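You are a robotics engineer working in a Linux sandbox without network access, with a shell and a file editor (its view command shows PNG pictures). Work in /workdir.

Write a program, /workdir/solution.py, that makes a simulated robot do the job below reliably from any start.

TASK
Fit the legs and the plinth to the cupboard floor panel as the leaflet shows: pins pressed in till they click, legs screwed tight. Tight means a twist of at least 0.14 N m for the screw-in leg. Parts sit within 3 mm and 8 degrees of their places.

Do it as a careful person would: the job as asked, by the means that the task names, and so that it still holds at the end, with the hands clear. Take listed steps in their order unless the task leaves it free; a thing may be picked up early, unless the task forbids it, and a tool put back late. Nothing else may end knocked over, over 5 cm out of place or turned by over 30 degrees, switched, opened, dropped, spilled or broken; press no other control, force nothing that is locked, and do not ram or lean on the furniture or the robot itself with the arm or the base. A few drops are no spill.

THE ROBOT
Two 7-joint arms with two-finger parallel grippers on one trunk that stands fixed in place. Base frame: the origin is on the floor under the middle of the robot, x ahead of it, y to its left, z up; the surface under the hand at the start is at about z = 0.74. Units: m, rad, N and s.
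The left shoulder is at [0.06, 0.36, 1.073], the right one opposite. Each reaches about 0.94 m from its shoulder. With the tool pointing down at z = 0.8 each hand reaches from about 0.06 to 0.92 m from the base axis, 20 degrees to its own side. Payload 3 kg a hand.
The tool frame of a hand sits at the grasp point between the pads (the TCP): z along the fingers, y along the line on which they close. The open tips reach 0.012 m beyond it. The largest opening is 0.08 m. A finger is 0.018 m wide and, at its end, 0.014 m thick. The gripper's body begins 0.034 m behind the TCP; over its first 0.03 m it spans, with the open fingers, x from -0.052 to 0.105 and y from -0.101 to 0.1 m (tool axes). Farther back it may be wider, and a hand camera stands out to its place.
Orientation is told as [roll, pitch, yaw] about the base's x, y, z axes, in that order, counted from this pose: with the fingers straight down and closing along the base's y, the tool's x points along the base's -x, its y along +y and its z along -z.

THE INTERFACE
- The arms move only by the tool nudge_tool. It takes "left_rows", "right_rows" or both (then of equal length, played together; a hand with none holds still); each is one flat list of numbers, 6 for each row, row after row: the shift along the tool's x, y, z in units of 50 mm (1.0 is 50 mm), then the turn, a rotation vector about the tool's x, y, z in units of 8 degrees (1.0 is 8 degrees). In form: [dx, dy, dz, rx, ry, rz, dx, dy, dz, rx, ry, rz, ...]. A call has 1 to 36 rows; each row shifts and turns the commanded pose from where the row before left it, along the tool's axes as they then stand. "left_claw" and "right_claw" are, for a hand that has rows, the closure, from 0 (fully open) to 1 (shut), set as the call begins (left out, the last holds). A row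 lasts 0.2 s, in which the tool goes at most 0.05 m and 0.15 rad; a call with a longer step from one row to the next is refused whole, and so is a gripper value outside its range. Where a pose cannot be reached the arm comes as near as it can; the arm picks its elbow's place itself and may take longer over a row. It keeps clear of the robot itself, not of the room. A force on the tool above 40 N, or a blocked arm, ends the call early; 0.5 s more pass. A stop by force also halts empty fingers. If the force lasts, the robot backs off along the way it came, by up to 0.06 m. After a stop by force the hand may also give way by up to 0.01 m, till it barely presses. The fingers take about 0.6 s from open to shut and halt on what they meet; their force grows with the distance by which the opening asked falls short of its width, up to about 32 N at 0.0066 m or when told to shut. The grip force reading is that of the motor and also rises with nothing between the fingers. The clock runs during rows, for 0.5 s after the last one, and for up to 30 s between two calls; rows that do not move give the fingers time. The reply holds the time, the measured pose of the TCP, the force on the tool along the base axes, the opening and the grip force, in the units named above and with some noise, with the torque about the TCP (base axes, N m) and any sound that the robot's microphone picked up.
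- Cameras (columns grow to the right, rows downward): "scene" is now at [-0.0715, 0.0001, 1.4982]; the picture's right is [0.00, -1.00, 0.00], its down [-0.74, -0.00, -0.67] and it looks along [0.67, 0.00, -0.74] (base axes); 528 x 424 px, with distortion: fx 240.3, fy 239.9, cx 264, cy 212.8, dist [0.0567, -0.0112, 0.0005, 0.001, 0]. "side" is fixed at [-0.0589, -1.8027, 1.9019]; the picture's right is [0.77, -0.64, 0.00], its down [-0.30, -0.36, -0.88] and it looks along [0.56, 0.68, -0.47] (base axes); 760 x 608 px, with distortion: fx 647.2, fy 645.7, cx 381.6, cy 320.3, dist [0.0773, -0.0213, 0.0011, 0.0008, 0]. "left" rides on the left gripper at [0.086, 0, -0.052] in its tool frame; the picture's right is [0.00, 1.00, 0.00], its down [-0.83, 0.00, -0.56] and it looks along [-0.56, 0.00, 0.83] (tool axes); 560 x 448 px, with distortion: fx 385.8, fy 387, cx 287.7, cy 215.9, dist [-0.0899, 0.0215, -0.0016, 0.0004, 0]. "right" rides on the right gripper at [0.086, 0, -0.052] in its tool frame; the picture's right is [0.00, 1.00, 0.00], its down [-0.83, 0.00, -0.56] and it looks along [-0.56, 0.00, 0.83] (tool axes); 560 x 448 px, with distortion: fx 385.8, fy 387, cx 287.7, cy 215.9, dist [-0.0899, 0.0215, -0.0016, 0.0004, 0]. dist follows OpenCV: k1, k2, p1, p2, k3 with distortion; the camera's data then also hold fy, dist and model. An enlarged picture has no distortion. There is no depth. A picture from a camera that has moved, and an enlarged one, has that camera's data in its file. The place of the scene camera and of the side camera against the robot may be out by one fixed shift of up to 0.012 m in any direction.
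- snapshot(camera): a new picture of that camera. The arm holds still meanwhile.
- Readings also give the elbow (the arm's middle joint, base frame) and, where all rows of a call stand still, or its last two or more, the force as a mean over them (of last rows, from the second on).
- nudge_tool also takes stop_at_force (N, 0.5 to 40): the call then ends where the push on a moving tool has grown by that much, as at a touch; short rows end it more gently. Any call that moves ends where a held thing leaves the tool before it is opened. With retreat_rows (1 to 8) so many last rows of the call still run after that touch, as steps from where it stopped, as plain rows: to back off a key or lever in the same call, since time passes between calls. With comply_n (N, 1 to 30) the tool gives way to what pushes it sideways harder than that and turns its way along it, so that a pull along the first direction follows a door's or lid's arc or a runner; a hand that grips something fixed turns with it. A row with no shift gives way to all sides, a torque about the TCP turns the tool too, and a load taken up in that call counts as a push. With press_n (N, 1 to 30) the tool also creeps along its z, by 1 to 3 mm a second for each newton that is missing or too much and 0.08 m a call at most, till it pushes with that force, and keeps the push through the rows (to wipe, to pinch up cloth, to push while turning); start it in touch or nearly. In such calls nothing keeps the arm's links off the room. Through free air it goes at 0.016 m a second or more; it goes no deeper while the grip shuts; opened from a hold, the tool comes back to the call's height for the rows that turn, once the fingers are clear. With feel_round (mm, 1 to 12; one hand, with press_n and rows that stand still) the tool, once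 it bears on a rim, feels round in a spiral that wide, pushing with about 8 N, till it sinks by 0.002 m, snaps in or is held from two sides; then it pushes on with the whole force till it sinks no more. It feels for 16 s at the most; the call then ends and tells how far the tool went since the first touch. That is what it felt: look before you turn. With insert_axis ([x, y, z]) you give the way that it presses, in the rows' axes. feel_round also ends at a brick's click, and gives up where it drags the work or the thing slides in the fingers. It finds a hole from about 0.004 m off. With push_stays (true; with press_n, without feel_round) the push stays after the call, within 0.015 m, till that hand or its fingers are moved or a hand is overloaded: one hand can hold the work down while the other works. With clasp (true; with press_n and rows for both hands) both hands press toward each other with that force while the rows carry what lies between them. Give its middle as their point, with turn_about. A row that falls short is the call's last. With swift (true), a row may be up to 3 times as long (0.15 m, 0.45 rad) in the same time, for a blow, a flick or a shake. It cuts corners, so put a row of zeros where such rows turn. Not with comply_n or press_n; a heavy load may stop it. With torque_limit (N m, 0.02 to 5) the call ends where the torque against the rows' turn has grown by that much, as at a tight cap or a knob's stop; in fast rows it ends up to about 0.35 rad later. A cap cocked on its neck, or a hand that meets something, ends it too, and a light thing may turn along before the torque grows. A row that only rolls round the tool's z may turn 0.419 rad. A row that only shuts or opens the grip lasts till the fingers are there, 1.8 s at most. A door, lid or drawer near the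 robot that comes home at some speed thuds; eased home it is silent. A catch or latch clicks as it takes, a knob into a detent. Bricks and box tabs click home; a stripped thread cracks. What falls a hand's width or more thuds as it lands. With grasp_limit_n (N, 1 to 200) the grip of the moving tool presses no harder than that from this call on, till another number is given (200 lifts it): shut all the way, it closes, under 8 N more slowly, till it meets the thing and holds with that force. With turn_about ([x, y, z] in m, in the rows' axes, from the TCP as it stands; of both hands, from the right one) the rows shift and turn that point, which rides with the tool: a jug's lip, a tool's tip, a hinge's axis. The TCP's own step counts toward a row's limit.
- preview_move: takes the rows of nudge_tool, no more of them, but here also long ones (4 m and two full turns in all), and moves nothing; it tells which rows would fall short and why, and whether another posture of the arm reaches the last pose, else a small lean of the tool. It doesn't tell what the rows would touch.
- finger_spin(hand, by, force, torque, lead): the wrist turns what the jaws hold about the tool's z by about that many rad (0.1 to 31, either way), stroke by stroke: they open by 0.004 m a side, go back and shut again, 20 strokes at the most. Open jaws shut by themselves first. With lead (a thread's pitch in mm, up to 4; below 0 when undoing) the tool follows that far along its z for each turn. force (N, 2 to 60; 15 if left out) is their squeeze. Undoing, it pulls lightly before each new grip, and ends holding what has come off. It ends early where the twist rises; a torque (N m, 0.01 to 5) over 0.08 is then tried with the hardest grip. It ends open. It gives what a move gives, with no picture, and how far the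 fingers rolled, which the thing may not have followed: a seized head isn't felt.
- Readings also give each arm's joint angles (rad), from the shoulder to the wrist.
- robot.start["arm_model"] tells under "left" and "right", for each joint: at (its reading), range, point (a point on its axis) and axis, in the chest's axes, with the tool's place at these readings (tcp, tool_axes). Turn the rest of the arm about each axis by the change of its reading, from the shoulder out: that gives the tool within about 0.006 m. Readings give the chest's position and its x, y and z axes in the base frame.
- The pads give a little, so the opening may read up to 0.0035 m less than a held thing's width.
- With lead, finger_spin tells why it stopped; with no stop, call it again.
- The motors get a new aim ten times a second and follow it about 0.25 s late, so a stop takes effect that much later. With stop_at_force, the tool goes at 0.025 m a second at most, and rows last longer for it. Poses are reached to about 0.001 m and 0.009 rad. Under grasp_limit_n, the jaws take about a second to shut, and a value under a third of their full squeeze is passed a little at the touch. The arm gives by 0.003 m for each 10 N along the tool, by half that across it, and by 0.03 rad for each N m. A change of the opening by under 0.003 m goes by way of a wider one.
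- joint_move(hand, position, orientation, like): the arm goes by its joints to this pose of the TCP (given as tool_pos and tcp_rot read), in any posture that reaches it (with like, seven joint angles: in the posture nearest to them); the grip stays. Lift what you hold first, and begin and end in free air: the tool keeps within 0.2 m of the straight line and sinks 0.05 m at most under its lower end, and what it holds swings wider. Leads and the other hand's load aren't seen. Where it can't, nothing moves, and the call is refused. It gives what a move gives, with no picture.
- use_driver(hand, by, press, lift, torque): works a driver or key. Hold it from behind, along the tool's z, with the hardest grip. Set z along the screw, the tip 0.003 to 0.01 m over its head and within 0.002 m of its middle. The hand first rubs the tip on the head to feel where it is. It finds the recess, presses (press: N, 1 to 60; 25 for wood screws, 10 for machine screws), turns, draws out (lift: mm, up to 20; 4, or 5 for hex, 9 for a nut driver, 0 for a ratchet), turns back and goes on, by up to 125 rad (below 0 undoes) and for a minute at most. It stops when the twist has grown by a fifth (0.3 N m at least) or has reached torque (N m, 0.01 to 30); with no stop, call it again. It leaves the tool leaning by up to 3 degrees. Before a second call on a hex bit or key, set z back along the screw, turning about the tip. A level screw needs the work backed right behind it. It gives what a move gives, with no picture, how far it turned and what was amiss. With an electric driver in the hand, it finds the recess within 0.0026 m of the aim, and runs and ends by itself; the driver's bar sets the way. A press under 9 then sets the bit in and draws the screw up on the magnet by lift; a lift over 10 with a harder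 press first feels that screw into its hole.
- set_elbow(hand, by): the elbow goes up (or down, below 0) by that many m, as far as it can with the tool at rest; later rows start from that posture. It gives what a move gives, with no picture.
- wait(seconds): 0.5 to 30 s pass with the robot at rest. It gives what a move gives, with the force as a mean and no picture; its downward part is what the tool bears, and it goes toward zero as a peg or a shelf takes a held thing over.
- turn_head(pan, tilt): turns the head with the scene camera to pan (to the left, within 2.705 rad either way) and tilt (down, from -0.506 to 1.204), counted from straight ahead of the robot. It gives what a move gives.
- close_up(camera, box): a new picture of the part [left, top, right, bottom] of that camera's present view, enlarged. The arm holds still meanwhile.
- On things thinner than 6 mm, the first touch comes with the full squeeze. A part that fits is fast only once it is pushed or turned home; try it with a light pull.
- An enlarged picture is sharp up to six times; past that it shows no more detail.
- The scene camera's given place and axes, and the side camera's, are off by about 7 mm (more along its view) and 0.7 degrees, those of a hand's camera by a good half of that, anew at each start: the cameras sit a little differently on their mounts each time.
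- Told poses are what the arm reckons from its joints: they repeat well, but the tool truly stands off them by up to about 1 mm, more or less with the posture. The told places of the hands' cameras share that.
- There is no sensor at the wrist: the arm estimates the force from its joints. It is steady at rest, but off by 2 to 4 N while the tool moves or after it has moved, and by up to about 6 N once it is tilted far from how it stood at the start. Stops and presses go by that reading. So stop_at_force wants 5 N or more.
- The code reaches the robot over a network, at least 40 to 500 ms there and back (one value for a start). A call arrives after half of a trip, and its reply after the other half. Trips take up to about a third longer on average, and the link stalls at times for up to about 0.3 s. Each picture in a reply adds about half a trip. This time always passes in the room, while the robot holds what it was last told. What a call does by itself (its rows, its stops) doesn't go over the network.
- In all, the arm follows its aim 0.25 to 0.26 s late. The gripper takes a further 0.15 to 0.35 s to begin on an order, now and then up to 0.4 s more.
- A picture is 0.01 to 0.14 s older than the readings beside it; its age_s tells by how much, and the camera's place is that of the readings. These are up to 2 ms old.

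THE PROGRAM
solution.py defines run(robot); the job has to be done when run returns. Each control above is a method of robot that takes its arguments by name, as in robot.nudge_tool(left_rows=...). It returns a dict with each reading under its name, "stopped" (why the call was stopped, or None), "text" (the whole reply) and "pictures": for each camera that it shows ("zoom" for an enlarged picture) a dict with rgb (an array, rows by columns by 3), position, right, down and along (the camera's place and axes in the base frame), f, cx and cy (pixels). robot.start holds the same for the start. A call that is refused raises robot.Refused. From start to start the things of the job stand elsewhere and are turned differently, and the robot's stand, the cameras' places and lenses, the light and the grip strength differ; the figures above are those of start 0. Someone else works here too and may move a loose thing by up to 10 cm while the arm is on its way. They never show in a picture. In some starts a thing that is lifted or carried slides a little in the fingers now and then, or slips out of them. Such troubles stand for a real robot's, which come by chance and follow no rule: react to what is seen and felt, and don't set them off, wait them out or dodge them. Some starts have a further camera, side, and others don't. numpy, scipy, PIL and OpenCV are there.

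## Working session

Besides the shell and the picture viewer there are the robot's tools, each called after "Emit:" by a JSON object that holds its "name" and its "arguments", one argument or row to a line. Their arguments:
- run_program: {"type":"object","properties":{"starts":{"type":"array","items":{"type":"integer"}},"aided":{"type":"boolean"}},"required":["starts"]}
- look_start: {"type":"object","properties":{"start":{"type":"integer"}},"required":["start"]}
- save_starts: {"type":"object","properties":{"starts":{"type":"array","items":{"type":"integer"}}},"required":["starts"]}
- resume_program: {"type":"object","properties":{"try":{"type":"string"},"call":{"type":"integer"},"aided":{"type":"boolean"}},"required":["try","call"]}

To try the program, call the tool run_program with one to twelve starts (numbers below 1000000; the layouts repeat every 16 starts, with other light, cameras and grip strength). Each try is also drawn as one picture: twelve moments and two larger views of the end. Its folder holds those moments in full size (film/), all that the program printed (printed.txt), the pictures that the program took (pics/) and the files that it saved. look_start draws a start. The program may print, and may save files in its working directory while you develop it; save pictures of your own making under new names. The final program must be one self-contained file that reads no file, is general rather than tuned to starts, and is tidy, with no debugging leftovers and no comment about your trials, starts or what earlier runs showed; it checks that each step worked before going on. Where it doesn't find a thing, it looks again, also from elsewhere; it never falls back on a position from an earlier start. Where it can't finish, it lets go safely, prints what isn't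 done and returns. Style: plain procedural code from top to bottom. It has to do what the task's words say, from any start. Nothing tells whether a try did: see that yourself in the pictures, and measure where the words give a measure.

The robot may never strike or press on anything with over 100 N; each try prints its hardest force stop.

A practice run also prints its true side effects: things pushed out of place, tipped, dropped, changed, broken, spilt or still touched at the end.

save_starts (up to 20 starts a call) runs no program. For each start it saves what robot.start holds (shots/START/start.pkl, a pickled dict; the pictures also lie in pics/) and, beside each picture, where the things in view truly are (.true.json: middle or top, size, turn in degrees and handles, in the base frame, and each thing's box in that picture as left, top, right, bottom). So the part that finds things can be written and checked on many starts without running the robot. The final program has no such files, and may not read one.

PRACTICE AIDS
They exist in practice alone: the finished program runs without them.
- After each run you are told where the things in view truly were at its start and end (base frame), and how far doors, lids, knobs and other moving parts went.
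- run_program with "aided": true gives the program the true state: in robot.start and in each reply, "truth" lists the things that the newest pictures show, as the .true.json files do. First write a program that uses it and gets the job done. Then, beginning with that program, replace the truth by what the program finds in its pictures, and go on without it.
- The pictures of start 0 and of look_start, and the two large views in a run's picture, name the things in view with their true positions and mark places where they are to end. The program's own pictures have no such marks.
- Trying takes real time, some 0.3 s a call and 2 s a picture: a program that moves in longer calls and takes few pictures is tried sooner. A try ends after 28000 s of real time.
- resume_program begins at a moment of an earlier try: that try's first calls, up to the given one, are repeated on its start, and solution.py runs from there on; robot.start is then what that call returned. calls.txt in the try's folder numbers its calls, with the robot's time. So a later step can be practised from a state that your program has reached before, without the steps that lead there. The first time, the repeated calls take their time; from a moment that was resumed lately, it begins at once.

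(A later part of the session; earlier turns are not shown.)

```bash
cd /workdir; cat src/k_plan.py src/h_room.py
```

```text
# ---------------------------------------------------------------- grasps, and the choice of the next move

AZIMUTHS = np.arange(36) * 10 * DEG
SLACK = 7 * MM
STANDOFF = 45 * MM
MIRROR = np.array([1, -1, 1])


def back(by):
    return pose([0, 0, -by])


def holds(kind, tool, width):
    """Whether both pads, and nothing else of the hand, meet the part, and the hand can get there."""
    skin = carry(inverse(tool), kind.skin)
    skin = skin[np.linalg.norm(skin, axis=1) < 0.12]
    pinched = skin[(abs(skin[:, 0]) < 8 * MM) & (abs(skin[:, 2] - 1.5 * MM) < 8.5 * MM), 1]
    if len(pinched) < 4 or min(pinched.max(), -pinched.min()) < width / 2 - 1.2 * MM:
        return False
    skin = skin[::3]
    return shape_gap(hand_shape(width), skin).min() > -0.8 * MM and \
        shape_gap(hand_shape(width + SLACK), np.vstack([skin + UP * k * 8 * MM for k in range(4)])).min() > 1.5 * MM


def make_grasps(kind, grips):
    """A table of grasps, in rows of 36 azimuths, as poses of the tool in the part's frame.

    A grip names a point and a width (mm), tilts about the closing line (degrees), insets (mm, the first is the best),
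    a cost, and up to which tilt the part can be fitted from it; None if it serves to pass the part to the other hand.
    The plinth may also be tipped as the fingers close.
    """
    rows = []
    for point, width, tilts, insets, cost, fitting in grips:
        for tilt in tilts:
            for rank, inset in enumerate(insets):
                tools = [pose(np.array(point) * MM) @ turn(2, a) @ turn(1, tilt * DEG) @ DOWNWARD @ back(inset * MM)
                         for a in AZIMUTHS]
                valid = np.resize([holds(kind, T, width * MM) for T in (tools[:1] if kind.round else tools)], 36)
                askew = min(abs(tilt) % 90, -abs(tilt) % 90) / (45 if kind is PLINTH else 20)
                unseen = 0.3 * (np.cos(AZIMUTHS - np.pi * (kind is SOCKET)) < 0.3) * (kind in (SOCKET, CLIP))
                for tip in (0, -8, 8, -15, 15) if kind is PLINTH else (0,):
                    edge = pose([-16 * MM * (tip < 0), 0, 0])
                    costs = np.where(valid, cost + askew + 0.5 * rank + unseen + abs(tip) / 5, np.inf)
                    rows += [(T, edge @ turn(1, tip * DEG) @ inverse(edge) @ T, width * MM,
                              width * MM + SLACK + abs(tip) * 3.6 * MM, c, fitting is not None and abs(tilt) <= fitting,
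                              fitting is None and not 0 < tilt < 120)
                             for T, c in zip(tools, costs) if valid.any()]
    names = ("tool", "approach", "width", "opening", "cost", "fits", "passes")
    return Record(**{name: np.array(column) for name, column in zip(names, zip(*rows))})


def grasp_tables():
    around, near, across = range(-165, 181, 15), range(-45, 46, 15), (-105, -90, -75, 75, 90, 105)
    below = range(120, 241, 30)
    return {kind.name: make_grasps(kind, grips) for kind, grips in (
        (SOCKET, [((0, 0, 26), 38, range(-90, 91, 15), (2, 7), 0, 30),
                  ((0, 0, 2), 55.6, below, (4,), 1, None), ((0, 0, -3), 55.6, across, (2,), 1, None)]),
        (PIN, [((0, 0, 8), 13.9, around, (5.5, 8, 10, 11.5), 0, 30), ((0, 0, -11), 7.6, around, (6.5, 8.5), 0.3, None)]
         + [((0, 0, z), 13.9, across, (7, 9), 0.5, -1) for z in (3, -1, -4)]),
        (CLIP, [((0, 0, 6.6), 47.4, near, (7.5, 10, 12.5), 0, 30), ((-36, 0, 6.6), 17.8, near, (7.5, 10, 12.5), 1, 30),
                ((-11.4, 0, 6.6), 69.2, near, (7.5, 10, 12.5), 1.5, -1)]),
        (LEG, [((0, 0, 61.3), 54.6, range(-90, 91, 15), (0.7, 5), 0, 0), ((0, 0, 22), 31.8, across, (2,), 0.5, None),
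               ((0, 0, -11), 21, below, (2,), 1, None)]),
        (PLINTH, [((-8, 0, 89), 16, range(-40, 41, 10), (0,), 0, 40)]))}


def make_room(world, without):
    """Height maps for planning, with a bit for the owner of each cell: first all that is fixed, then each loose part."""
    others = [t for t in world.things if t is not without]
    loose, bare = [t for t in others if not t.fitted], Record(ground=np.full_like(world.ground, TABLE))
    fixed = heights_with(world, [t for t in others if t.fitted])
    layers = np.array([widened(fixed, CELL)] + [widened(heights_with(bare, [t]), 2 * CELL) for t in loose])
    heights = layers.max(axis=0)
    return Record(loose=loose, fixed=fixed, heights=heights, roomy=widened(heights, 3 * CELL),
                  owner=(1 << layers.argmax(axis=0)).astype(np.int32))


def crowding(room, points):
    """For each cloud of points: a cost for its closeness to other things, and the bits of the loose parts in its way."""
    index, level = cells(points), points[..., 2] - 1.2 * MM
    met = np.bitwise_or.reduce(room.owner.take(index) * (room.heights.take(index) > level), axis=1)
    cost = (room.roomy.take(index) > level).any(axis=1) + 5 * (met & 1)
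    return np.where((room.fixed.take(index) > level).any(axis=1), np.inf, cost), met >> 1


def hand_points(tools, openings):
    """The hand's surface at many poses, and a little way back from them."""
    tools = tools.astype(np.float32)
    parts = [(FINGER_CLOUD, 0.5), (FINGER_CLOUD * MIRROR, -0.5), (BODY_CLOUD, 0)]
    points = np.hstack([cloud.astype(np.float32) @ tools[:, :3, :3].transpose(0, 2, 1)
                        + (tools[:, :3, 3] + side * openings[:, None].astype(np.float32) * tools[:, :3, 1])[:, None]
                        for cloud, side in parts])
    return np.hstack([points, points[:, ::3] - np.float32(STANDOFF) * tools[:, None, :3, 2]])


def pose_costs(world, room, tools, openings, wanted):
    """For each arm, what it costs to stand at each of the wanted tool poses; and the loose parts in the way."""
    costs, blockers = np.full((2, len(tools)), np.inf), np.zeros(len(tools), np.int32)
    lean = np.arccos(np.clip(-tools[:, 2, 2], -1, 1))
    chosen = np.flatnonzero(wanted & (lean < 62 * DEG))
    if len(chosen):
        cost, blockers[chosen] = crowding(room, hand_points(tools[chosen], openings[chosen]))
        chosen, cost = chosen[cost < np.inf], cost[cost < np.inf]
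    for k, arm in enumerate(world.arms if len(chosen) else []):
        across = (2 * k - 1) * carry(arm.bench, tools[chosen, :3, 3])[:, 1]
        ease = ease_of(arm, tools[chosen])
        costs[k, chosen] = np.where((ease > 0) & (across < 0.27), cost + 0.7 * lean[chosen]
                                    + 4 * np.maximum(0.25 - ease, 0) + 3 * np.maximum(across + 0.1, 0), np.inf)
    return costs, blockers


def named(room, bits):
    return [t for k, t in enumerate(room.loose) if bits >> k & 1]


def clearing_cost(room, bits):
    return sum((7 if t.kind is PLINTH else 5) * (bits >> k & 1) for k, t in enumerate(room.loose))


def misgivings(world, tools):
    """A cost for tool poses that are like one at which a grasp or a fit has failed."""
    return sum(3.0 * (np.linalg.norm(tools[:, :3, 3] - T[:3, 3], axis=1) < 20 * MM)
               * (np.minimum(tools[:, :3, 2] @ T[:3, 2], abs(tools[:, :3, 1] @ T[:3, 1])) > np.cos(22 * DEG))
               for T in world.failed)


def goal_costs(world, room, kind, goal):
    """For each arm and grasp: the cost of fitting the part, the parts in the way, and the turn of a round part."""
    grasps = world.grasps[kind.name]
    costs, blockers = pose_costs(world, room, goal @ grasps.tool, grasps.width + SLACK, grasps.fits & (grasps.cost < np.inf))
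    blockers = blockers | crowding(room, carry(goal, kind.skin[::3])[None])[1]
    if kind.thread:
        blockers[:] = np.bitwise_or.reduce(blockers)
    eyes = (goal @ grasps.tool @ world.arms[0].lens)[:, None, :3, 3]
    sight = goal[:3, 3] + np.linspace(0.15, 0.5, 8)[:, None] * (eyes - goal[:3, 3])
    unseen = (room.fixed.take(cells(sight)) > sight[..., 2]).any(axis=1) * (kind is PIN)
    costs = costs + clearing_cost(room, blockers) + 2.5 * unseen + misgivings(world, goal @ grasps.tool)
    used = np.tile(np.arange(len(blockers)), (2, 1))
    if kind.round:
        used = (costs.reshape(2, -1, 36).argmin(axis=2) + used[:, ::36]).repeat(36, axis=1)
    turns = (used - np.arange(len(blockers))) * 10 * DEG
    return Record(goal=goal, cost=np.take_along_axis(costs, used, axis=1), blockers=blockers[used], turn=turns)


def headroom(blocked):
    """The heights that parked parts must stay under: within the work area, and clear of the hand on blocked routes."""
    depths = np.where(footprint(WORK_AREA), np.float32(-1), np.float32(1))
    for route in blocked:
        points = carry(route.tools[0], hand_cloud(0.08)), carry(route.tools[1], hand_cloud(0.08))
        np.maximum.at(depths.reshape(-1), cells(np.vstack(points)), -np.vstack(points)[:, 2])
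    return -widened(depths, 18 * MM)


def parkings(world, room, thing, attitude, blocked):
    """Poses in which the part would rest in that attitude on a level spot, out of the way; the best first."""
    kind, level = thing.kind, np.where(HOLLOW | footprint(CLUTTER), np.float32(-1), world.ground)
    skin = carry(attitude, kind.skin - kind.middle * [1, 1, 0])
    foot = skin[(skin[:, 2] < skin[:, 2].min() + 1 * MM) & (np.linalg.norm(skin[:, :2], axis=1) < 70 * MM)]
    spots = np.stack(np.meshgrid(np.arange(-160, 250, 20), np.arange(-340, 330, 20), 0), -1).reshape(-1, 3) * MM
    spots[:, 2] = level.take(cells(spots)) - skin[:, 2].min()
    poses = np.tile([turn(2, yaw) for yaw in AZIMUTHS[::3]], (len(spots), 1, 1))
    poses[:, :3, 3] = spots.repeat(12, axis=0)
    skin, foot, flip = skin[::len(skin) // 150 + 1], foot[::len(foot) // 30 + 1], [[1], [1], [-1], [1]]
    poses = poses[(poses[:, 2, 3] > -0.1) & (sunk(widened(-level, 8 * MM), poses * flip, foot) < 1.5 * MM)]
    poses = poses[(sunk(widened(room.heights, 8 * MM), poses, skin) < 0.5 * MM) & (sunk(-headroom(blocked), poses * flip, skin) < 0)]
    points = skin[::4] @ poses[:, :3, :3].transpose(0, 2, 1) + poses[:, None, :3, 3]
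    berth = np.where(points[..., 2].max(axis=1) > 48 * MM, 115 * MM, 50 * MM)

    def intrusion(place):
        return np.maximum(1 - np.linalg.norm(points[..., :2] - place[:2], axis=2).min(axis=1) / berth, 0)

    sacred = [np.array(at) * MM for at in SOCKET_HOLES + PIN_HOLES] + [centre_of(route.thing) for route in blocked]
    cost = (2 * np.linalg.norm(poses[:, :3, 3] - centre_of(thing), axis=1) + 30 * sum(intrusion(p) for p in sacred)
            + sum(4 * intrusion(centre_of(t)) + 2 * (np.linalg.norm(poses[:, :2, 3] - centre_of(t)[:2], axis=1) < 80 * MM)
                  for t in room.loose)
            + 2 * (kind is not PLINTH) * (solid_gap(SOCKET_RACK, poses[:, :3, 3] * [1, 1, 0] - 10 * MM * UP) < 0)
            + 20 * np.maximum(carry(world.arms[0].bench, poses[:, :3, 3])[:, 0] - 0.73, 0))
    order = np.argsort(cost)
    best = np.r_[order[:240], order[240:1800:7]]
    poses[:, 2, 3] += 0.8 * MM
    return Record(poses=poses[best] @ attitude @ pose(-kind.middle * [1, 1, 0]), cost=cost[best])


def spot_costs(world, room, spots, tool, width):
    """For each arm and spot, what it costs to hold the part there with that grasp."""
    count = len(spots.poses)
    costs, blockers = pose_costs(world, room, spots.poses @ tool, np.full(count, width + SLACK), np.ones(count, bool))
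    return np.where(blockers, np.inf, costs)


def best_parking(world, room, spots, k, tool, width):
    """The cost and the pose of the best of the spots for that arm with that grasp."""
    costs = spots.cost + spot_costs(world, room, spots, tool, width)[k]
    return (costs.min(), spots.poses[costs.argmin()]) if (costs < np.inf).any() else (np.inf, None)


def hands_apart(first, first_width, second, second_width):
    """Whether one hand can take over from the other: the second comes in, shuts, and the first backs off."""
    between = [inverse(first @ back(a * MM)) @ second @ back(b * MM) for a, b in ((0, 0), (0, 12), (0, 35), (12, 0), (35, 0))]
    cloud = np.vstack([hand_cloud(second_width + 2 * SLACK), finger_cloud(second_width)])
    return all(min(shape_gap(hand_shape(first_width + slack), carry(T, cloud)).min() for slack in (0, 2 * SLACK)) > 2.4 * MM
               for T in between)


def meeting_pose(world, room, left, right):
    """Where in the air the part is handed over, given the left and the right hand's grasps; or None."""
    across, down = unit(right[:3, 2] - left[:3, 2]), right[:3, 2] + left[:3, 2] + 0.01 * left[:3, 0]
    ahead = unit(np.cross(down, across))
    ways = [(height + 0.08 * (abs(roll) + abs(swing)), pose([-0.03, 0, height]) @ turn(0, swing) @ turn(1, roll)
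             @ pose(axes=[ahead, across, np.cross(ahead, across)])) for height in (0.08, 0.13, 0.2)
            for roll in AZIMUTHS[::3] - np.pi for swing in (0, 0.4, -0.4)]
    poses = np.array([T for _, T in sorted(ways, key=lambda w: w[0])])
    good = np.ones(len(poses), bool)
    for arm, grasp in zip(world.arms, (left, right)):
        for tools in (poses @ grasp, poses @ grasp @ back(0.1)):
            good &= (ease_of(arm, tools) > 0.15) & (sunk(room.roomy, tools, hand_cloud(0.08)) < -15 * MM)
    return poses[good.argmax()] if good.any() else None


def cheapest(costs, count, per_row):
    """Arms and grasps with the lowest costs, no more than so many from one row of the table."""
    chosen = []
    for k, n in zip(*np.unravel_index(np.argsort(costs, axis=None), costs.shape)):
        if costs[k, n] == np.inf or len(chosen) == count:
            break
        if sum(k == j and n // 36 == m // 36 for j, m in chosen) < per_row:
            chosen.append((k, n))
    return chosen


def settled(thing):
    """The part's pose for planning: a round part's frame is turned so that its y axis is level."""
    T = upright(thing.pose) if thing.pose[2, 2] > np.cos(2.5 * DEG) else thing.pose
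    return T @ turn(2, np.arctan2(T[2, 1], T[2, 0]) if T[2, 2] < 0.9999 else -heading(T)) if thing.kind.round else T


def routes(world, thing, goals, blocked, limit):
    """Ways, cheaper than the limit, that take the part to one of the goals or onto a spot from which it is easier."""
    kind, grasps, room, start = thing.kind, world.grasps[thing.kind.name], make_room(world, thing), settled(thing)
    picks, in_way = pose_costs(world, room, start @ grasps.approach, grasps.opening, grasps.cost < np.inf)
    picks = picks + grasps.cost + clearing_cost(room, in_way) + misgivings(world, start @ grasps.approach)
    ends, found = [goal_costs(world, room, kind, goal) for goal in goals], []

    def offer(cost, k, n, target, goal=None, bits=0, meeting=None, second=None):
        if cost < np.inf:
            tools = start @ grasps.approach[n], target @ grasps.tool[n if second is None else second]
            found.append(Record(cost=cost, thing=thing, start=start, arm=world.arms[k], grasp=n, target=target, goal=goal,
                                meeting=meeting, second=second, tools=tools, blockers=named(room, in_way[n] | bits)))

    def worth(cost):
        return cost < min([limit] + [r.cost for r in found])

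    # Straight to a goal.
    for end in ends:
        for k, n in cheapest(picks + end.cost, 1, 1):
            offer(picks[k, n] + end.cost[k, n], k, n, end.goal @ turn(2, end.turn[k, n]), end.goal, end.blockers[k, n])
    rest_of_way = min([end.cost.min() for end in ends], default=0)
    again = 4 * thing.moves + rest_of_way
    if not worth(picks.min() + 3 + rest_of_way):
        return found

    # Onto a spot, standing.
    standing = parkings(world, room, thing, np.eye(4), blocked)
    if ends:
        fitting = grasps.cost + np.min([end.cost for end in ends], axis=0)
        onward = [spot_costs(world, room, standing, grasps.tool[m], grasps.width[m])[k] + fitting[k, m]
                  for k in (0, 1) for m in np.argsort(fitting[k], kind="stable")[:36:12]]
        standing.cost += np.clip(np.min(onward, axis=0) - fitting.min(), 0, 9) if fitting.min() < np.inf else np.inf
    steep = -grasps.tool[:, 2, 2] > np.cos(62 * DEG)
    for k, n in cheapest(np.where(steep, picks + grasps.tool[:, 2, 2], np.inf), 6, 1):
        if worth(picks[k, n] + 3 + again):
            cost, spot = best_parking(world, room, standing, k, grasps.tool[n], grasps.width[n])
            offer(picks[k, n] + 3 + again + cost, k, n, spot)
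    if start[2, 2] > 0.7 or kind in (CLIP, PLINTH):
        return found

    # By way of the other hand.
    for k, n in cheapest(np.where(grasps.passes, picks, np.inf), 6, 2):
        fitting = np.min([end.cost[1 - k] for end in ends], axis=0) if ends else np.where(grasps.fits, 0, np.inf)
        for _, m in cheapest((grasps.cost + fitting)[None], 110, 36)[::2] if worth(picks[k, n] + 4 + rest_of_way) else []:
            if hands_apart(grasps.tool[n], grasps.width[n], grasps.tool[m], grasps.width[m]):
                meeting = meeting_pose(world, room, *(grasps.tool[[n, m]][::1 - 2 * k]))
                end = min(ends, key=lambda e: e.cost[1 - k, m], default=None)
                if meeting is not None and end:
                    offer(picks[k, n] + 4 + grasps.cost[m] + end.cost[1 - k, m], k, n, end.goal @ turn(2, end.turn[1 - k, m]),
                          end.goal, end.blockers[1 - k, m], meeting, m)
                elif meeting is not None:
                    cost, spot = best_parking(world, room, standing, 1 - k, grasps.tool[m], grasps.width[m])
                    offer(picks[k, n] + 4 + grasps.cost[m] + cost, k, n, spot, None, 0, meeting, m)
                break

    # Onto a spot, lying as it does, where there is room for a grasp from which it can be passed.
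    if worth(picks.min() + 9 + again):
        lying = parkings(world, room, thing, pose(axes=start[:3, :3]), blocked)
        m = np.where(grasps.passes, grasps.cost + 5 * (start @ grasps.tool)[:, 2, 2], np.inf).argmin()
        lying.cost += np.minimum(spot_costs(world, room, lying, grasps.tool[m] @ back(2 * MM), grasps.width[m]).min(axis=0), 9)
        for k, n in cheapest(picks, 4, 1):
            cost, spot = best_parking(world, room, lying, k, grasps.tool[n], grasps.width[n])
            offer(picks[k, n] + 9 + again + cost, k, n, spot)
    return found


def next_route(world, things, goals, blocked=()):
    """The cheapest move for one of these parts, or else the move that takes something out of its way."""
    best = None
    for thing in sorted(things, key=lambda t: -t.pose[2, 2]):
        best = min(routes(world, thing, goals, blocked, best.cost if best else np.inf) + [best] * bool(best),
                   key=lambda r: r.cost, default=None)
    if best and best.blockers:
        blocked = list(blocked) + [best]
        return next_route(world, [t for t in best.blockers if all(t is not r.thing for r in blocked)], [], blocked)
    return best


KINDS = (SOCKET, PIN, CLIP, LEG, PLINTH)
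GOALS = [(SOCKET, [pose([x * MM, y * MM, 0]) @ turn(2, np.pi * (x > 0)) for x, y in SOCKET_HOLES]),
         (PIN, [pose([x * MM, y * MM, 4.3 * MM]) for x, y in PIN_HOLES]),
         (CLIP, [pose([x * MM, y * MM, 4.4 * MM]) for x, y in SOCKET_HOLES if x < 0]),
         (LEG, [pose([x * MM, y * MM, 33 * MM]) for x, y in SOCKET_HOLES]),
         (PLINTH, [pose([-111.3 * MM, 0, 0])])]


# ---------------------------------------------------------------- height maps of the bench

CELL = 1.5 * MM
MAP_CORNER = np.array([-330, -570]) * MM
MAP_POINTS = MAP_CORNER + CELL * np.stack(np.meshgrid(np.arange(580), np.arange(760), indexing="ij"), -1)


def cells(points):
    i = np.clip((points[..., :2] - MAP_CORNER) / CELL + 0.5, 0, np.array(MAP_POINTS.shape[:2]) - 1).astype(np.int32)
    return i[..., 0] * MAP_POINTS.shape[1] + i[..., 1]


def widened(heights, by):
    side = 2 * int(round(by / CELL)) + 1
    return cv2.dilate(heights, cv2.getStructuringElement(cv2.MORPH_ELLIPSE if side > 3 else cv2.MORPH_RECT, (side,) * 2))


def footprint(s):
    return solid_gap(s, np.dstack([MAP_POINTS, np.full(MAP_POINTS.shape[:2], (s.lo[2] + s.hi[2]) / 2)])) < 0


JIG_HEIGHTS = np.max([np.where(footprint(s), s.hi[2], TABLE) for s in JIG.solids], axis=0).astype(np.float32)
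HOLLOW = np.any([footprint(s) for s in PANEL.cuts + RACK_HOLES], axis=0)


def fixed_heights(far_edge):
    """The table, the jig, the clutter and the leaflets' stands: one leans back from the work area, two lean toward it."""
    x, y = MAP_POINTS[..., 0], MAP_POINTS[..., 1]
    beyond = np.max([x - far_edge, -0.5 - y, np.minimum(y - 0.41, x - 0.04), np.minimum(x - 0.235, -0.15 - y)], axis=0)
    slopes = TABLE + np.clip(beyond / np.tan(25 * DEG), 0, 0.29)
    blocks = [np.where(footprint(s), s.hi[2], TABLE) for s in OVERHANGS + [CLUTTER]]
    return np.max([JIG_HEIGHTS, slopes] + blocks, axis=0).astype(np.float32)


def bedrock(things):
    """The heights under which no part can lie: the jig with its holes, and the plinth."""
    solid = Record(ground=np.where(HOLLOW, np.float32(TABLE), JIG_HEIGHTS))
    return -widened(-heights_with(solid, [t for t in things if t.kind is PLINTH]), 3 * CELL)


def table_edge(views):
    """For each column of the map, where the bare table ends at the foot of the leaflet."""
    plane = np.dstack([MAP_POINTS, np.full(MAP_POINTS.shape[:2], TABLE)])
    green = sum(in_frame(v, uv) * sample(colour_mask(v.tones / v.arm.white, "green"), uv)
                for v, uv in ((v, project(v, plane)) for v in views))
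    bare = ndimage.binary_opening(green > 0, iterations=3)
    return np.maximum(ndimage.median_filter((bare * MAP_POINTS[..., 0]).max(axis=0), 61), 0.255)


def heights_with(world, things):
    """The height map with these things on it."""
    heights = world.ground.copy()
    for t in things:
        points = carry(t.pose, t.kind.skin)
        np.maximum.at(heights.reshape(-1), cells(points), points[:, 2])
    return -widened(-widened(heights, 2 * CELL), 2 * CELL)


def sunk(heights, poses, cloud):
    """For each pose of a point cloud: how deep it reaches into the map (below 0: it is clear by that much)."""
    points = (cloud @ poses[:, :3, :3].transpose(0, 2, 1) + poses[:, None, :3, 3]).astype(np.float32)
    return (heights.take(cells(points)) - points[..., 2]).max(axis=1)
```

```bash
cd /workdir; cat src/e_parts.py src/g_find.py
```

```text
# ---------------------------------------------------------------- the parts, the bench and the hand
# The bench frame lies on the panel's top, in the middle of its holes: x away from the robot, y to its left.

def orientations(steepest, step, yaws):
    """Rotations that lean the z axis by up to that much in all directions, each with so many turns about it."""
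    rings = [(lean, spread(0, 2 * np.pi, step * DEG / max(np.sin(lean), 0.01)))
             for lean in np.arange(0, steepest + 1, step) * DEG]
    return np.array([(turn(2, way) @ turn(1, lean) @ turn(2, yaw - way))[:3, :3] for lean, ways in rings
                     for way in ways for yaw in np.arange(yaws) * 2 * np.pi / yaws])


def make_kind(name, count, solids, cuts, spacing, fittings=(), **facts):
    """A kind of part. core: a ball inside it (x, y, z, radius in mm). turns: how it may lie."""
    kind, body = make_shape(solids + list(fittings), cuts, spacing, spacing), make_shape(solids, cuts, spacing, 10)
    corners = body.edges[ConvexHull(body.edges).vertices].astype(np.float32)
    vars(kind).update(facts, name=name, count=count, body=body, corners=corners[::len(corners) // 100 + 1])
    return kind


SOCKET = make_kind(
    "socket", 4, [rod(27.8, 0, 4.3), rod(19, 4.3, 32), rod(19, 32, 33, top_radius=18), rod(7, -12, 0),
                  block(20, 46.6, -10.8, 10.8, 0, 4.3), block(17, 25.6, -4.5, 4.5, 1, 15.4)],
    [rod(13.5, 8, 33), rod(4.5, 0, 4.3, 37)], 2.0,
    colour="dark", core=(0, 0, 16, 14), rests=(8, 36), cell=4 * MM, turns=orientations(180, 36, 9), round=False,
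    entry=12 * MM, thread=0, push=14)
PIN = make_kind(
    "pin", 4, [rod(7, 0, 11.5), rod(3.85, -15.1, 0), rod(2.95, -16, -15.1, top_radius=3.85)], [], 1.0,
    colour="orange", core=(0, 0, 5.8, 3), rests=(-10, 28), cell=2.5 * MM, turns=orientations(180, 22.5, 1), round=True,
    entry=16 * MM, thread=0, push=26)
CLIP = make_kind(
    "clip", 2, [rod(23.7, 0, 13.2), block(-46, -21, -8.9, 8.9, 0, 13.2)],
    [rod(19.65, 0, 13.2), rod(4.25, 0, 13.2, -38), block(15, 30, -5.1, 5.1, 0, 13.2)], 2.0,
    colour="grey", core=(-27, 0, 6.6, 3), rests=(0, 20), cell=3 * MM, turns=orientations(25, 25, 16), round=False,
    entry=28.5 * MM, thread=0, push=8)
LEG = make_kind(
    "leg", 4, [rod(27.3, 56, 64.5), rod(27.3, 64.5, 66.5, top_radius=25.8), rod(15.9, 2, 56), rod(17.3, 0, 2),
               rod(10.5, -21.5, 0)], [rod(19.3, 66, 66.5)], 2.5,
    colour="dark", core=(0, 0, 35, 13), rests=(4, 62), cell=4 * MM, turns=orientations(180, 18, 1), round=True,
    entry=21.5 * MM, thread=12.6 * MM, push=6)
PLINTH = make_kind(
    "plinth", 1, [block(-16, 0, -148, 148, 0, 98)], [], 4.0,
    [s for y in (105, -105) for s in (block(0, 2, y - 12, y + 12, 22, 52), block(0, 17.5, y - 7, y + 7, 22, 33),
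                                      rod(3.2, 10.5, 22, 11.7, y))],
    colour="oak", core=(-8, 0, 60, 5), rests=(45, 70), cell=6 * MM, turns=orientations(0, 15, 72), round=False,
    entry=7.2 * MM, thread=0, push=14)

SOCKET_HOLES = [(x, y) for x in (61.5, -61.5) for y in (105, -105)]
PIN_HOLES = [(x, y) for x in (24.5, -24.5) for y in (105, -105)]
PANEL = make_shape([block(-136.5, 103.5, -150, 150, -18, 0)],
                   [rod(7.5, -18, 0, *at) for at in SOCKET_HOLES] + [rod(3.9, -18, 0, *at) for at in PIN_HOLES],
                   edge_spacing=6, skin_spacing=20)

# What is fixed round the panel: the three racks, the clamps and the blocks that steady the plinth.
TABLE = -18 * MM
SOCKET_RACK = block(-166.5, 38.5, 183, 340, -18, -2)
JIG = Record(cuts=[], solids=PANEL.solids + [
    SOCKET_RACK, block(-166.5, -6.5, -335, -190, -18, 8),
    block(23.5, 123.5, -290, -190, -18, -2), block(-9.5, 10.5, 141, 162, -18, 4), block(-9.5, 10.5, -162, -141, -18, 4),
    block(225, 420, -420, -151, -18, -12)
] + [block(x, x + 11, y - 12, y + 12, -18, -6) for x in (126, 157) for y in (60, -60)])
RACK_HOLES = [rod(r, -18, 8, x, y) for r, xs, ys in ((8.3, (-126.5, -18.5), (218, 305)), (13, (-131.5, -41.5), (-218, -305)),
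                                                     (4.5, (48.5, 98.5), (-215, -265))) for x in xs for y in ys]
WORK_AREA = block(-212, 290, -440, 372, -18, 125)
CLUTTER = block(-168, 125, -570, -388, -18, 12)
OVERHANGS = [block(40, 480, 445, 600, -18, 272), block(272, 420, -490, -100, -18, 243)]


def finger_blocks(opening):
    """Both fingers in the tool's frame."""
    o = opening / 2 / MM
    return [block(-x, x, *sorted((side * (o + inner), side * (o + outer))), z0, z1) for side in (1, -1)
            for x, inner, outer, z0, z1 in ((9, 0, 14, -7, 12), (10, 4, 20, -16, -7), (10.5, 8, 26, -36, -16))]


HAND_BODY = [block(-24, 24, -104, 104, -60, -33), block(-33, 33, -104, 104, -100, -60),
             block(-54, 0, -20, 20, -100, -52), block(58, 107, -21, 21, -85, -33), block(28, 97, -12, 12, -125, -68)]
WRIST = [rod(50, -130, -85), rod(72, -260, -130)]
BODY_CLOUD = np.vstack([make_shape(HAND_BODY, skin_spacing=10).skin, make_shape(WRIST, skin_spacing=17).skin])
FINGER_CLOUD = make_shape(finger_blocks(0)[:3], skin_spacing=4.7).skin


def finger_cloud(opening):
    finger = FINGER_CLOUD + [0, opening / 2, 0]
    return np.vstack([finger, finger * [1, -1, 1]])


def hand_cloud(opening):
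    return np.vstack([finger_cloud(opening), BODY_CLOUD])


def hand_shape(opening):
    return Record(solids=finger_blocks(opening) + HAND_BODY + WRIST, cuts=[], middle=np.zeros(3), radius=0.25)


# ---------------------------------------------------------------- finding parts by their colour and outline

WINDOW = 96
COMPASS = np.array([[np.cos(a), np.sin(a)] for a in spread(0, 2 * np.pi, np.pi / 10)], np.float32)


def colour_mask(tones, colour):
    """Where a picture, scaled so that the panel's white is 1, has that colour."""
    value = tones.mean(axis=2)
    r, g, b = (tones / (value[..., None] + 0.04)).transpose(2, 0, 1)
    plain = (g - (r + b) / 2 < 0.08) & (r - b < 0.16 + 0.6 * np.maximum(0.5 - value, 0)) | (value < 0.09)
    mask = {"dark": plain & (value < 0.55), "grey": plain & (value < 0.8), "orange": r - g > 0.47,
            "oak": (r - g > 0.1) & (r - b > 0.25) & (g - b < 1.43 * (r - g)),
            "green": (g - (r + b) / 2 > 0.08) & (r - g < -0.05)}[colour]
    return cv2.medianBlur(mask.astype(np.uint8), 3)


def window_mask(view, grid, colour):
    """The colour's mask at a grid of pixels; against the white panel, a part is told from its shadow anew."""
    tones = sample(view.tones, grid) / view.arm.white
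    mask, value = colour_mask(tones, colour), tones.mean(axis=2)
    panel = ranges([(Record(solids=PANEL.solids, cuts=[]), np.eye(4))], view, grid[1::3, 1::3])
    panel = cv2.resize(panel, mask.shape[::-1], interpolation=cv2.INTER_NEAREST) < 9
    if colour == "dark" and panel.mean() > 0.2:
        shade = np.clip(200 * np.sqrt(value), 0, 255).astype(np.uint8)
        mask[panel & (shade > max(cv2.threshold(shade[panel], 0, 1, cv2.THRESH_OTSU)[0], 105))] = 0
    if colour == "grey" and panel.mean() > 0.1:
        warmth = cv2.blur((tones[..., 0] - tones[..., 2]) / (value + 0.04), (3, 3))
        mask[panel & (warmth > np.median(warmth[panel]) - 0.035) & (value > 0.3)] = 0
    return mask


def pixel_grid(columns, rows):
    return np.stack(np.meshgrid(np.arange(columns), np.arange(rows)), -1)


def signed_gap(mask):
    """Each pixel's distance from the mask's border; below 0 inside."""
    gap = cv2.distanceTransform(1 - mask, cv2.DIST_L2, 3) - cv2.distanceTransform(mask, cv2.DIST_L2, 3)
    return np.clip(gap - 0.5 * np.sign(gap), -200, 200)


def ranges(scene, view, uv):
    """How deep in the view the rays through these pixels first meet one of the shapes."""
    rays = np.c_[(uv.reshape(-1, 2) - view.centre) / view.f, np.ones(uv.size // 2)]
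    depth = np.full(len(rays), 9.0)
    for shape, T in scene:
        eye = inverse(T) @ view.camera
        start, ways = eye[None, :3, 3], rays @ eye[:3, :3].T
        cuts = [ray_span(c, start, ways) for c in shape.cuts]
        for s in shape.solids:
            enter, leave = ray_span(s, start, ways)
            through = leave - enter - sum(np.maximum(np.minimum(leave, b) - np.maximum(enter, a), 0) for a, b in cuts)
            depth = np.where((through > 0.2 * MM) & (enter > 0), np.minimum(depth, enter), depth)
    return depth.reshape(uv.shape[:-1])


def centre_of(thing):
    return carry(thing.pose, thing.kind.middle)


def screens_near(things, place, reach):
    return [(t.kind, t.pose) for t in things if np.linalg.norm(centre_of(t) - place) < t.kind.radius + reach + 0.05]


def windows_on(place, span, colour, views, things, count=6):
    """Cut-outs round a place from the views that show it best, with the colour's border and what is in the way."""
    windows, screens = [], screens_near(things, place, span)
    for view in views:
        q = carry(inverse(view.camera), place)
        if q[2] < 0.02 or not in_frame(view, to_pixels(view, q), -0.5 * span * view.f / q[2]):
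            continue
        pitch = 2 * span * view.f / q[2] / WINDOW
        corner = to_pixels(view, q) - pitch * WINDOW / 2
        grid = corner + pitch * pixel_grid(WINDOW, WINDOW)
        coarse = grid[1::3, 1::3]
        blind = ~in_frame(view, coarse) | (ranges(screens + [(view.fingers, view.tool)], view, coarse) < 9)
        depth = np.where(ndimage.binary_dilation(blind), 0, ranges([(JIG, np.eye(4))], view, coarse))
        gap = cv2.GaussianBlur(signed_gap(window_mask(view, grid, colour)), (0, 0), 0.7)
        maps = np.dstack([gap, *np.gradient(gap)[::-1], np.kron(depth, np.ones((3, 3)))]).astype(np.float32)
        windows.append(Record(view=view, f=view.f / pitch, centre=(view.centre - corner) / pitch, maps=maps, grid=coarse,
                              worth=(depth[8:-8, 8:-8] > q[2]).mean() / np.sqrt(max(pitch, 1) / pitch)))
    return sorted((w for w in windows if w.worth > 0.03), key=lambda w: -w.worth)[:count]


def outline_terms(kind, poses, windows):
    """For many poses: how far the outermost points lie off the colour's border, which of them show, and the slopes."""
    gaps, shown, slopes = [], [], []
    for w in windows:
        seen_as = (inverse(w.view.camera) @ poses).astype(np.float32)
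        q = kind.corners @ seen_as[:, :3, :3].transpose(0, 2, 1) + seen_as[:, None, :3, 3]
        q[..., 2] = np.maximum(q[..., 2], 0.03)
        outermost = (COMPASS @ (q[..., :2] / q[..., 2:]).transpose(0, 2, 1)).argmax(axis=2)
        q = np.take_along_axis(q, outermost[..., None], axis=1)
        found = sample(w.maps, to_pixels(w, q))
        normal = unit(found[..., 1:3] + 0.2 * COMPASS)
        slope = w.f / q[..., 2:] * np.dstack([normal, -(normal * q[..., :2]).sum(axis=2) / q[..., 2]])
        own = slope @ seen_as[:, :3, :3]
        gaps.append(found[..., 0])
        shown.append(q[..., 2] < found[..., 3] + 3 * MM)
        slopes.append(np.dstack([own, np.cross(kind.corners[outermost] - kind.middle, own)]))
    return np.hstack(gaps), np.hstack(shown), np.hstack(slopes)


def outline_match(gaps, shown, width=1.5):
    """The share of the outline that lies on the colour's border; what is hidden counts a little against it."""
    met = (shown * np.exp(-0.5 * (gaps / width) ** 2)).sum(axis=1) - (shown & (gaps > 3 * width)).sum(axis=1)
    return met / (shown.sum(axis=1) + 0.3 * (~shown).sum(axis=1) + 3)


def buried(kind, poses, rock):
    """What it costs poses that they reach into something solid."""
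    return 0.3 * np.clip(sunk(rock, poses, kind.skin[::len(kind.skin) // 100]) / (5 * MM) - 0.6, 0, 1)


def fit_outlines(kind, poses, windows, rock):
    """Move many rough poses till their outlines lie on the colour's border; gives the best unlike ones."""
    damping = np.diag(1 / np.r_[[0.12 * kind.radius] * 3, [0.14] * 3] ** 2)
    for width in (10, 8, 7, 6, 5, 4, 4, 3, 3, 2.5, 2, 2, 2, 1.5, 1.5):
        gaps, shown, slopes = outline_terms(kind, poses, windows)
        keep = np.argsort(buried(kind, poses, rock) - outline_match(gaps, shown, width))
        keep = keep[:max(int(len(poses) * (0.75 if width < 7 else 1)), 24)]
        poses, gaps, shown, slopes = poses[keep], gaps[keep], shown[keep], slopes[keep]
        weight = shown / (1 + (gaps / width) ** 2) ** np.where(gaps > 0, 0.7, 2) / width ** 2
        weighted = slopes.transpose(0, 2, 1) * weight[:, None]
        step = -np.linalg.solve(weighted.astype(float) @ slopes + damping, weighted @ gaps[..., None])[..., 0]
        middles = (poses[:, :3, :3] @ (kind.middle + step[:, :3])[..., None])[..., 0] + poses[:, :3, 3]
        poses[:, :3, :3] = poses[:, :3, :3] @ Rotation.from_rotvec(step[:, 3:]).as_matrix()
        poses[:, :3, 3] = middles - poses[:, :3, :3] @ kind.middle
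    match = outline_match(*outline_terms(kind, poses, windows)[:2]) - buried(kind, poses, rock)
    best = []
    for i in np.argsort(-match):
        if match[i] > max(match.max() - 0.12, 0.25) and all(mismatch(kind, poses[i], T)[1] > 20 * DEG for T in best):
            best.append(poses[i])
    return best[:3]


def mismatch(kind, A, B):
    """The distance and the angle between two poses of a part, leaving out a round part's turn about its axis."""
    return np.linalg.norm(A[:3, 3] - B[:3, 3]), angle_between(A[:3, 2], B[:3, 2]) if kind.round else pose_gap(A, B)[1]


def likeness(kind, T, windows):
    """By how much the part's colour fills its outline more than the rim round it, and how much of it is shown."""
    inside, around, whole = [], [], 0
    for w in windows:
        own, gap, depth = ranges([(kind.body, T)], w.view, w.grid), w.maps[1::3, 1::3, 0], w.maps[1::3, 1::3, 3]
        covered = own < 9
        rim = ndimage.binary_dilation(covered, iterations=2) & ~covered
        inside.append(gap[covered & (own < depth + 2 * MM)] < 1)
        around.append(gap[rim & (depth > 0)] < -1)
        whole += covered.sum()
    inside, around = np.concatenate(inside), np.concatenate(around)
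    return inside.sum() / (len(inside) + 1) - 1.5 * around.sum() / (len(around) + 1), len(inside) / (whole + 1)


def lug_darkness(T, views):
    """From -1 to 1: how dark the views are where the plinth's lugs would show."""
    votes = [0.0]
    for view in views:
        lugs = np.array([[10, y, 33] for y in (105, -105)]) * MM
        uv = project(view, carry(T, lugs))
        nearest = ranges([(PLINTH.body, T), (view.fingers, view.tool)], view, uv)
        shown = in_frame(view, uv) & (nearest > carry(inverse(view.camera) @ T, lugs)[:, 2])
        patches = sample(view.tones, np.tile(uv, (3, 1, 1)).repeat(3, axis=1)) / view.arm.white
        votes += list(2.0 * colour_mask(patches, "dark")[1, 1::3][shown] - 1)
    return np.mean(votes)


def sighting(kind, T, windows, things, rock):
    """A part as the windows show it near that pose: fitted to the edges, with a grade (1 at best)."""
    screens = screens_near(things, carry(T, kind.middle), kind.radius) + [(JIG, np.eye(4))]
    T, edges = fit_pose(kind, T, [w.view for w in windows], (2.5, 1.5, 1, 0.7), screens)
    outline = float(outline_match(*outline_terms(kind, T[None], windows)[:2])[0])
    alike, shown = likeness(kind, T, windows)
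    grade = 0.3 * outline + 0.3 * edges + 0.4 * alike * min(shown / 0.2, 1) - buried(kind, T[None], rock)[0]
    grade += 0.03 * (T[2, 2] > 0.995) + (0.1 * lug_darkness(T, [w.view for w in windows]) if kind is PLINTH else 0)
    return Record(kind=kind, pose=T, grade=grade, fitted=False, moves=0)


def best_sighting(kind, cores, views, things, rock, hints=()):
    """The best of all poses that have the part's core at one of these places, and of the hinted ones."""
    pick, core, best = np.random.default_rng(0), np.array(kind.core[:3]) * MM, []
    for _ in range(3):
        middle = np.mean(cores, axis=0)
        windows = windows_on(middle, max(1.6 * kind.radius, 40 * MM), kind.colour, views, things)
        if not windows:
            break
        if kind is PLINTH and len(cores) > 2:
            along = np.linalg.svd(cores[:, :2] - middle[:2], full_matrices=False)[2][0]
            hints = [pose(middle) @ turn(2, np.arctan2(along[0], -along[1])) @ pose(-core)]
        starts = [[pose(pick.choice(cores) - R @ core, R) for R in kind.turns], hints,
                  [pose(middle - R @ core, R) for R in kind.turns if R[2, 2] > 0.99]]
        poses = [T for some in starts if len(some) for T in fit_outlines(kind, np.array(some), windows, rock)]
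        poses += [shifted(upright(T), carry(T, core) - carry(upright(T), core)) for T in poses if 0.5 < T[2, 2] < 0.998]
        if kind is PLINTH:
            poses += [T @ pose([-16 * MM, 0, 0]) @ turn(2, np.pi) for T in poses]
        poses = [T for k, T in enumerate(poses)
                 if not any(np.all(np.less(mismatch(kind, T, S), (1 * MM, 0.04))) for S in poses[:k])] + list(hints)
        before = best
        best = sorted((sighting(kind, T, windows, things, rock) for T in poses), key=lambda t: -t.grade)[:1]
        if not best or not 0.3 < best[0].grade < (1 if kind is PLINTH else 0.75) or (before and best[0].grade < before[0].grade + 0.02):
            break
        cores, hints = [carry(best[0].pose, core)], [best[0].pose]
    return best


def core_places(kinds, views, things, floor, area):
    """Places in the area where all views allow a ball of the kinds' colour as big as a core; the likeliest first."""
    cell, colour, ball = kinds[0].cell, kinds[0].colour, kinds[0].core[3] * MM
    ticks = [np.arange(a, b, cell, dtype=np.float32) for a, b in zip(area.lo, area.hi)]
    points = np.stack(np.meshgrid(*ticks, indexing="ij"), -1).reshape(-1, 3)
    above = points[:, 2] - floor.take(cells(points))
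    alive = np.flatnonzero((above > kinds[0].rests[0] * MM) & (above < kinds[0].rests[1] * MM))
    doubt, votes = np.full(len(points), 9.0), np.full(len(points), 0.3)
    doubt[alive] = 0.25
    for view in views:
        mask = window_mask(view, pixel_grid(*view.rgb.shape[1::-1]), colour)
        gap = signed_gap(cv2.morphologyEx(mask, cv2.MORPH_CLOSE, np.ones((5, 5))))
        coarse = np.stack(np.meshgrid(*[np.arange(2, n + 4, 4) for n in gap.shape[::-1]]), -1)
        solid = np.minimum(ndimage.minimum_filter(ranges([(view.fingers, view.tool)], view, coarse), 5),
                           ranges([(JIG, np.eye(4))] + [(t.kind, t.pose) for t in things], view, coarse))
        q = carry(inverse(view.camera).astype(np.float32), points[alive])
        uv = to_pixels(view, q)
        inside = in_frame(view, uv)
        (u, v), depth = (uv[inside] + 0.5).astype(int).T, q[inside, 2]
        clear = depth < solid[v // 4, u // 4]
        shown = alive[inside][clear]
        doubt[shown] += np.clip((gap[v, u] * depth / view.f + ball) / (1.5 * cell), 0, 1)[clear]
        votes[shown] += 1
        alive = alive[doubt[alive] < 3]
    doubt = np.where(doubt < 3, doubt / votes, 1).reshape([len(t) for t in ticks])
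    crowded = ndimage.uniform_filter((doubt < 0.3) * 1.0, int(3 * kinds[0].radius / cell))
    rank = (ndimage.uniform_filter(doubt, 3) + 3 * crowded).ravel()
    chosen = np.flatnonzero(doubt < 0.3)
    return points[chosen[np.argsort(rank[chosen])]].astype(float)


def find_parts(world, kinds, views, area=WORK_AREA):
    """Parts of these kinds (all of one colour) that the views show in the area and that are not known yet."""
    things, found = world.things, []
    wanted = {k.name: k.count - sum(t.kind is k for t in things) for k in kinds}
    floor = np.minimum(heights_with(world, things), np.where(world.ground > 10 * MM, -1, 35 * MM))
    places = core_places(kinds, views, things, floor, area)
    for t in things:
        places = places[shape_gap(t.kind.body, carry(inverse(t.pose), places)) > 2 * MM]
    support, rock = widened(floor, 12 * MM), bedrock(things)
    for _ in range(30):
        if not len(places) or all(sum(t.kind is k and t.grade > 0.6 for t in found) >= wanted[k.name] for k in kinds):
            break
        spent = np.linalg.norm(places - places[0], axis=1) < 0.6 * kinds[0].radius
        cores = places[spent]
        for _ in range(4 if kinds[0] is PLINTH else 0):
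            cores = places[np.linalg.norm(places - cores.mean(axis=0), axis=1) < PLINTH.radius]
        seen = [t for k in kinds for t in best_sighting(k, cores, views, things + found, rock)]
        best = max((t for t in seen if sunk(support, t.pose[None], t.kind.corners)[0] > -8 * MM),
                   key=lambda t: t.grade, default=None)
        if best and best.grade > (0.6 if best.kind is PLINTH else 0.45):
            found.append(best)
            spent |= shape_gap(best.kind, carry(inverse(best.pose), places)) < 12 * MM
        places = places[~spent]
    found.sort(key=lambda t: -t.grade)
    return found
```

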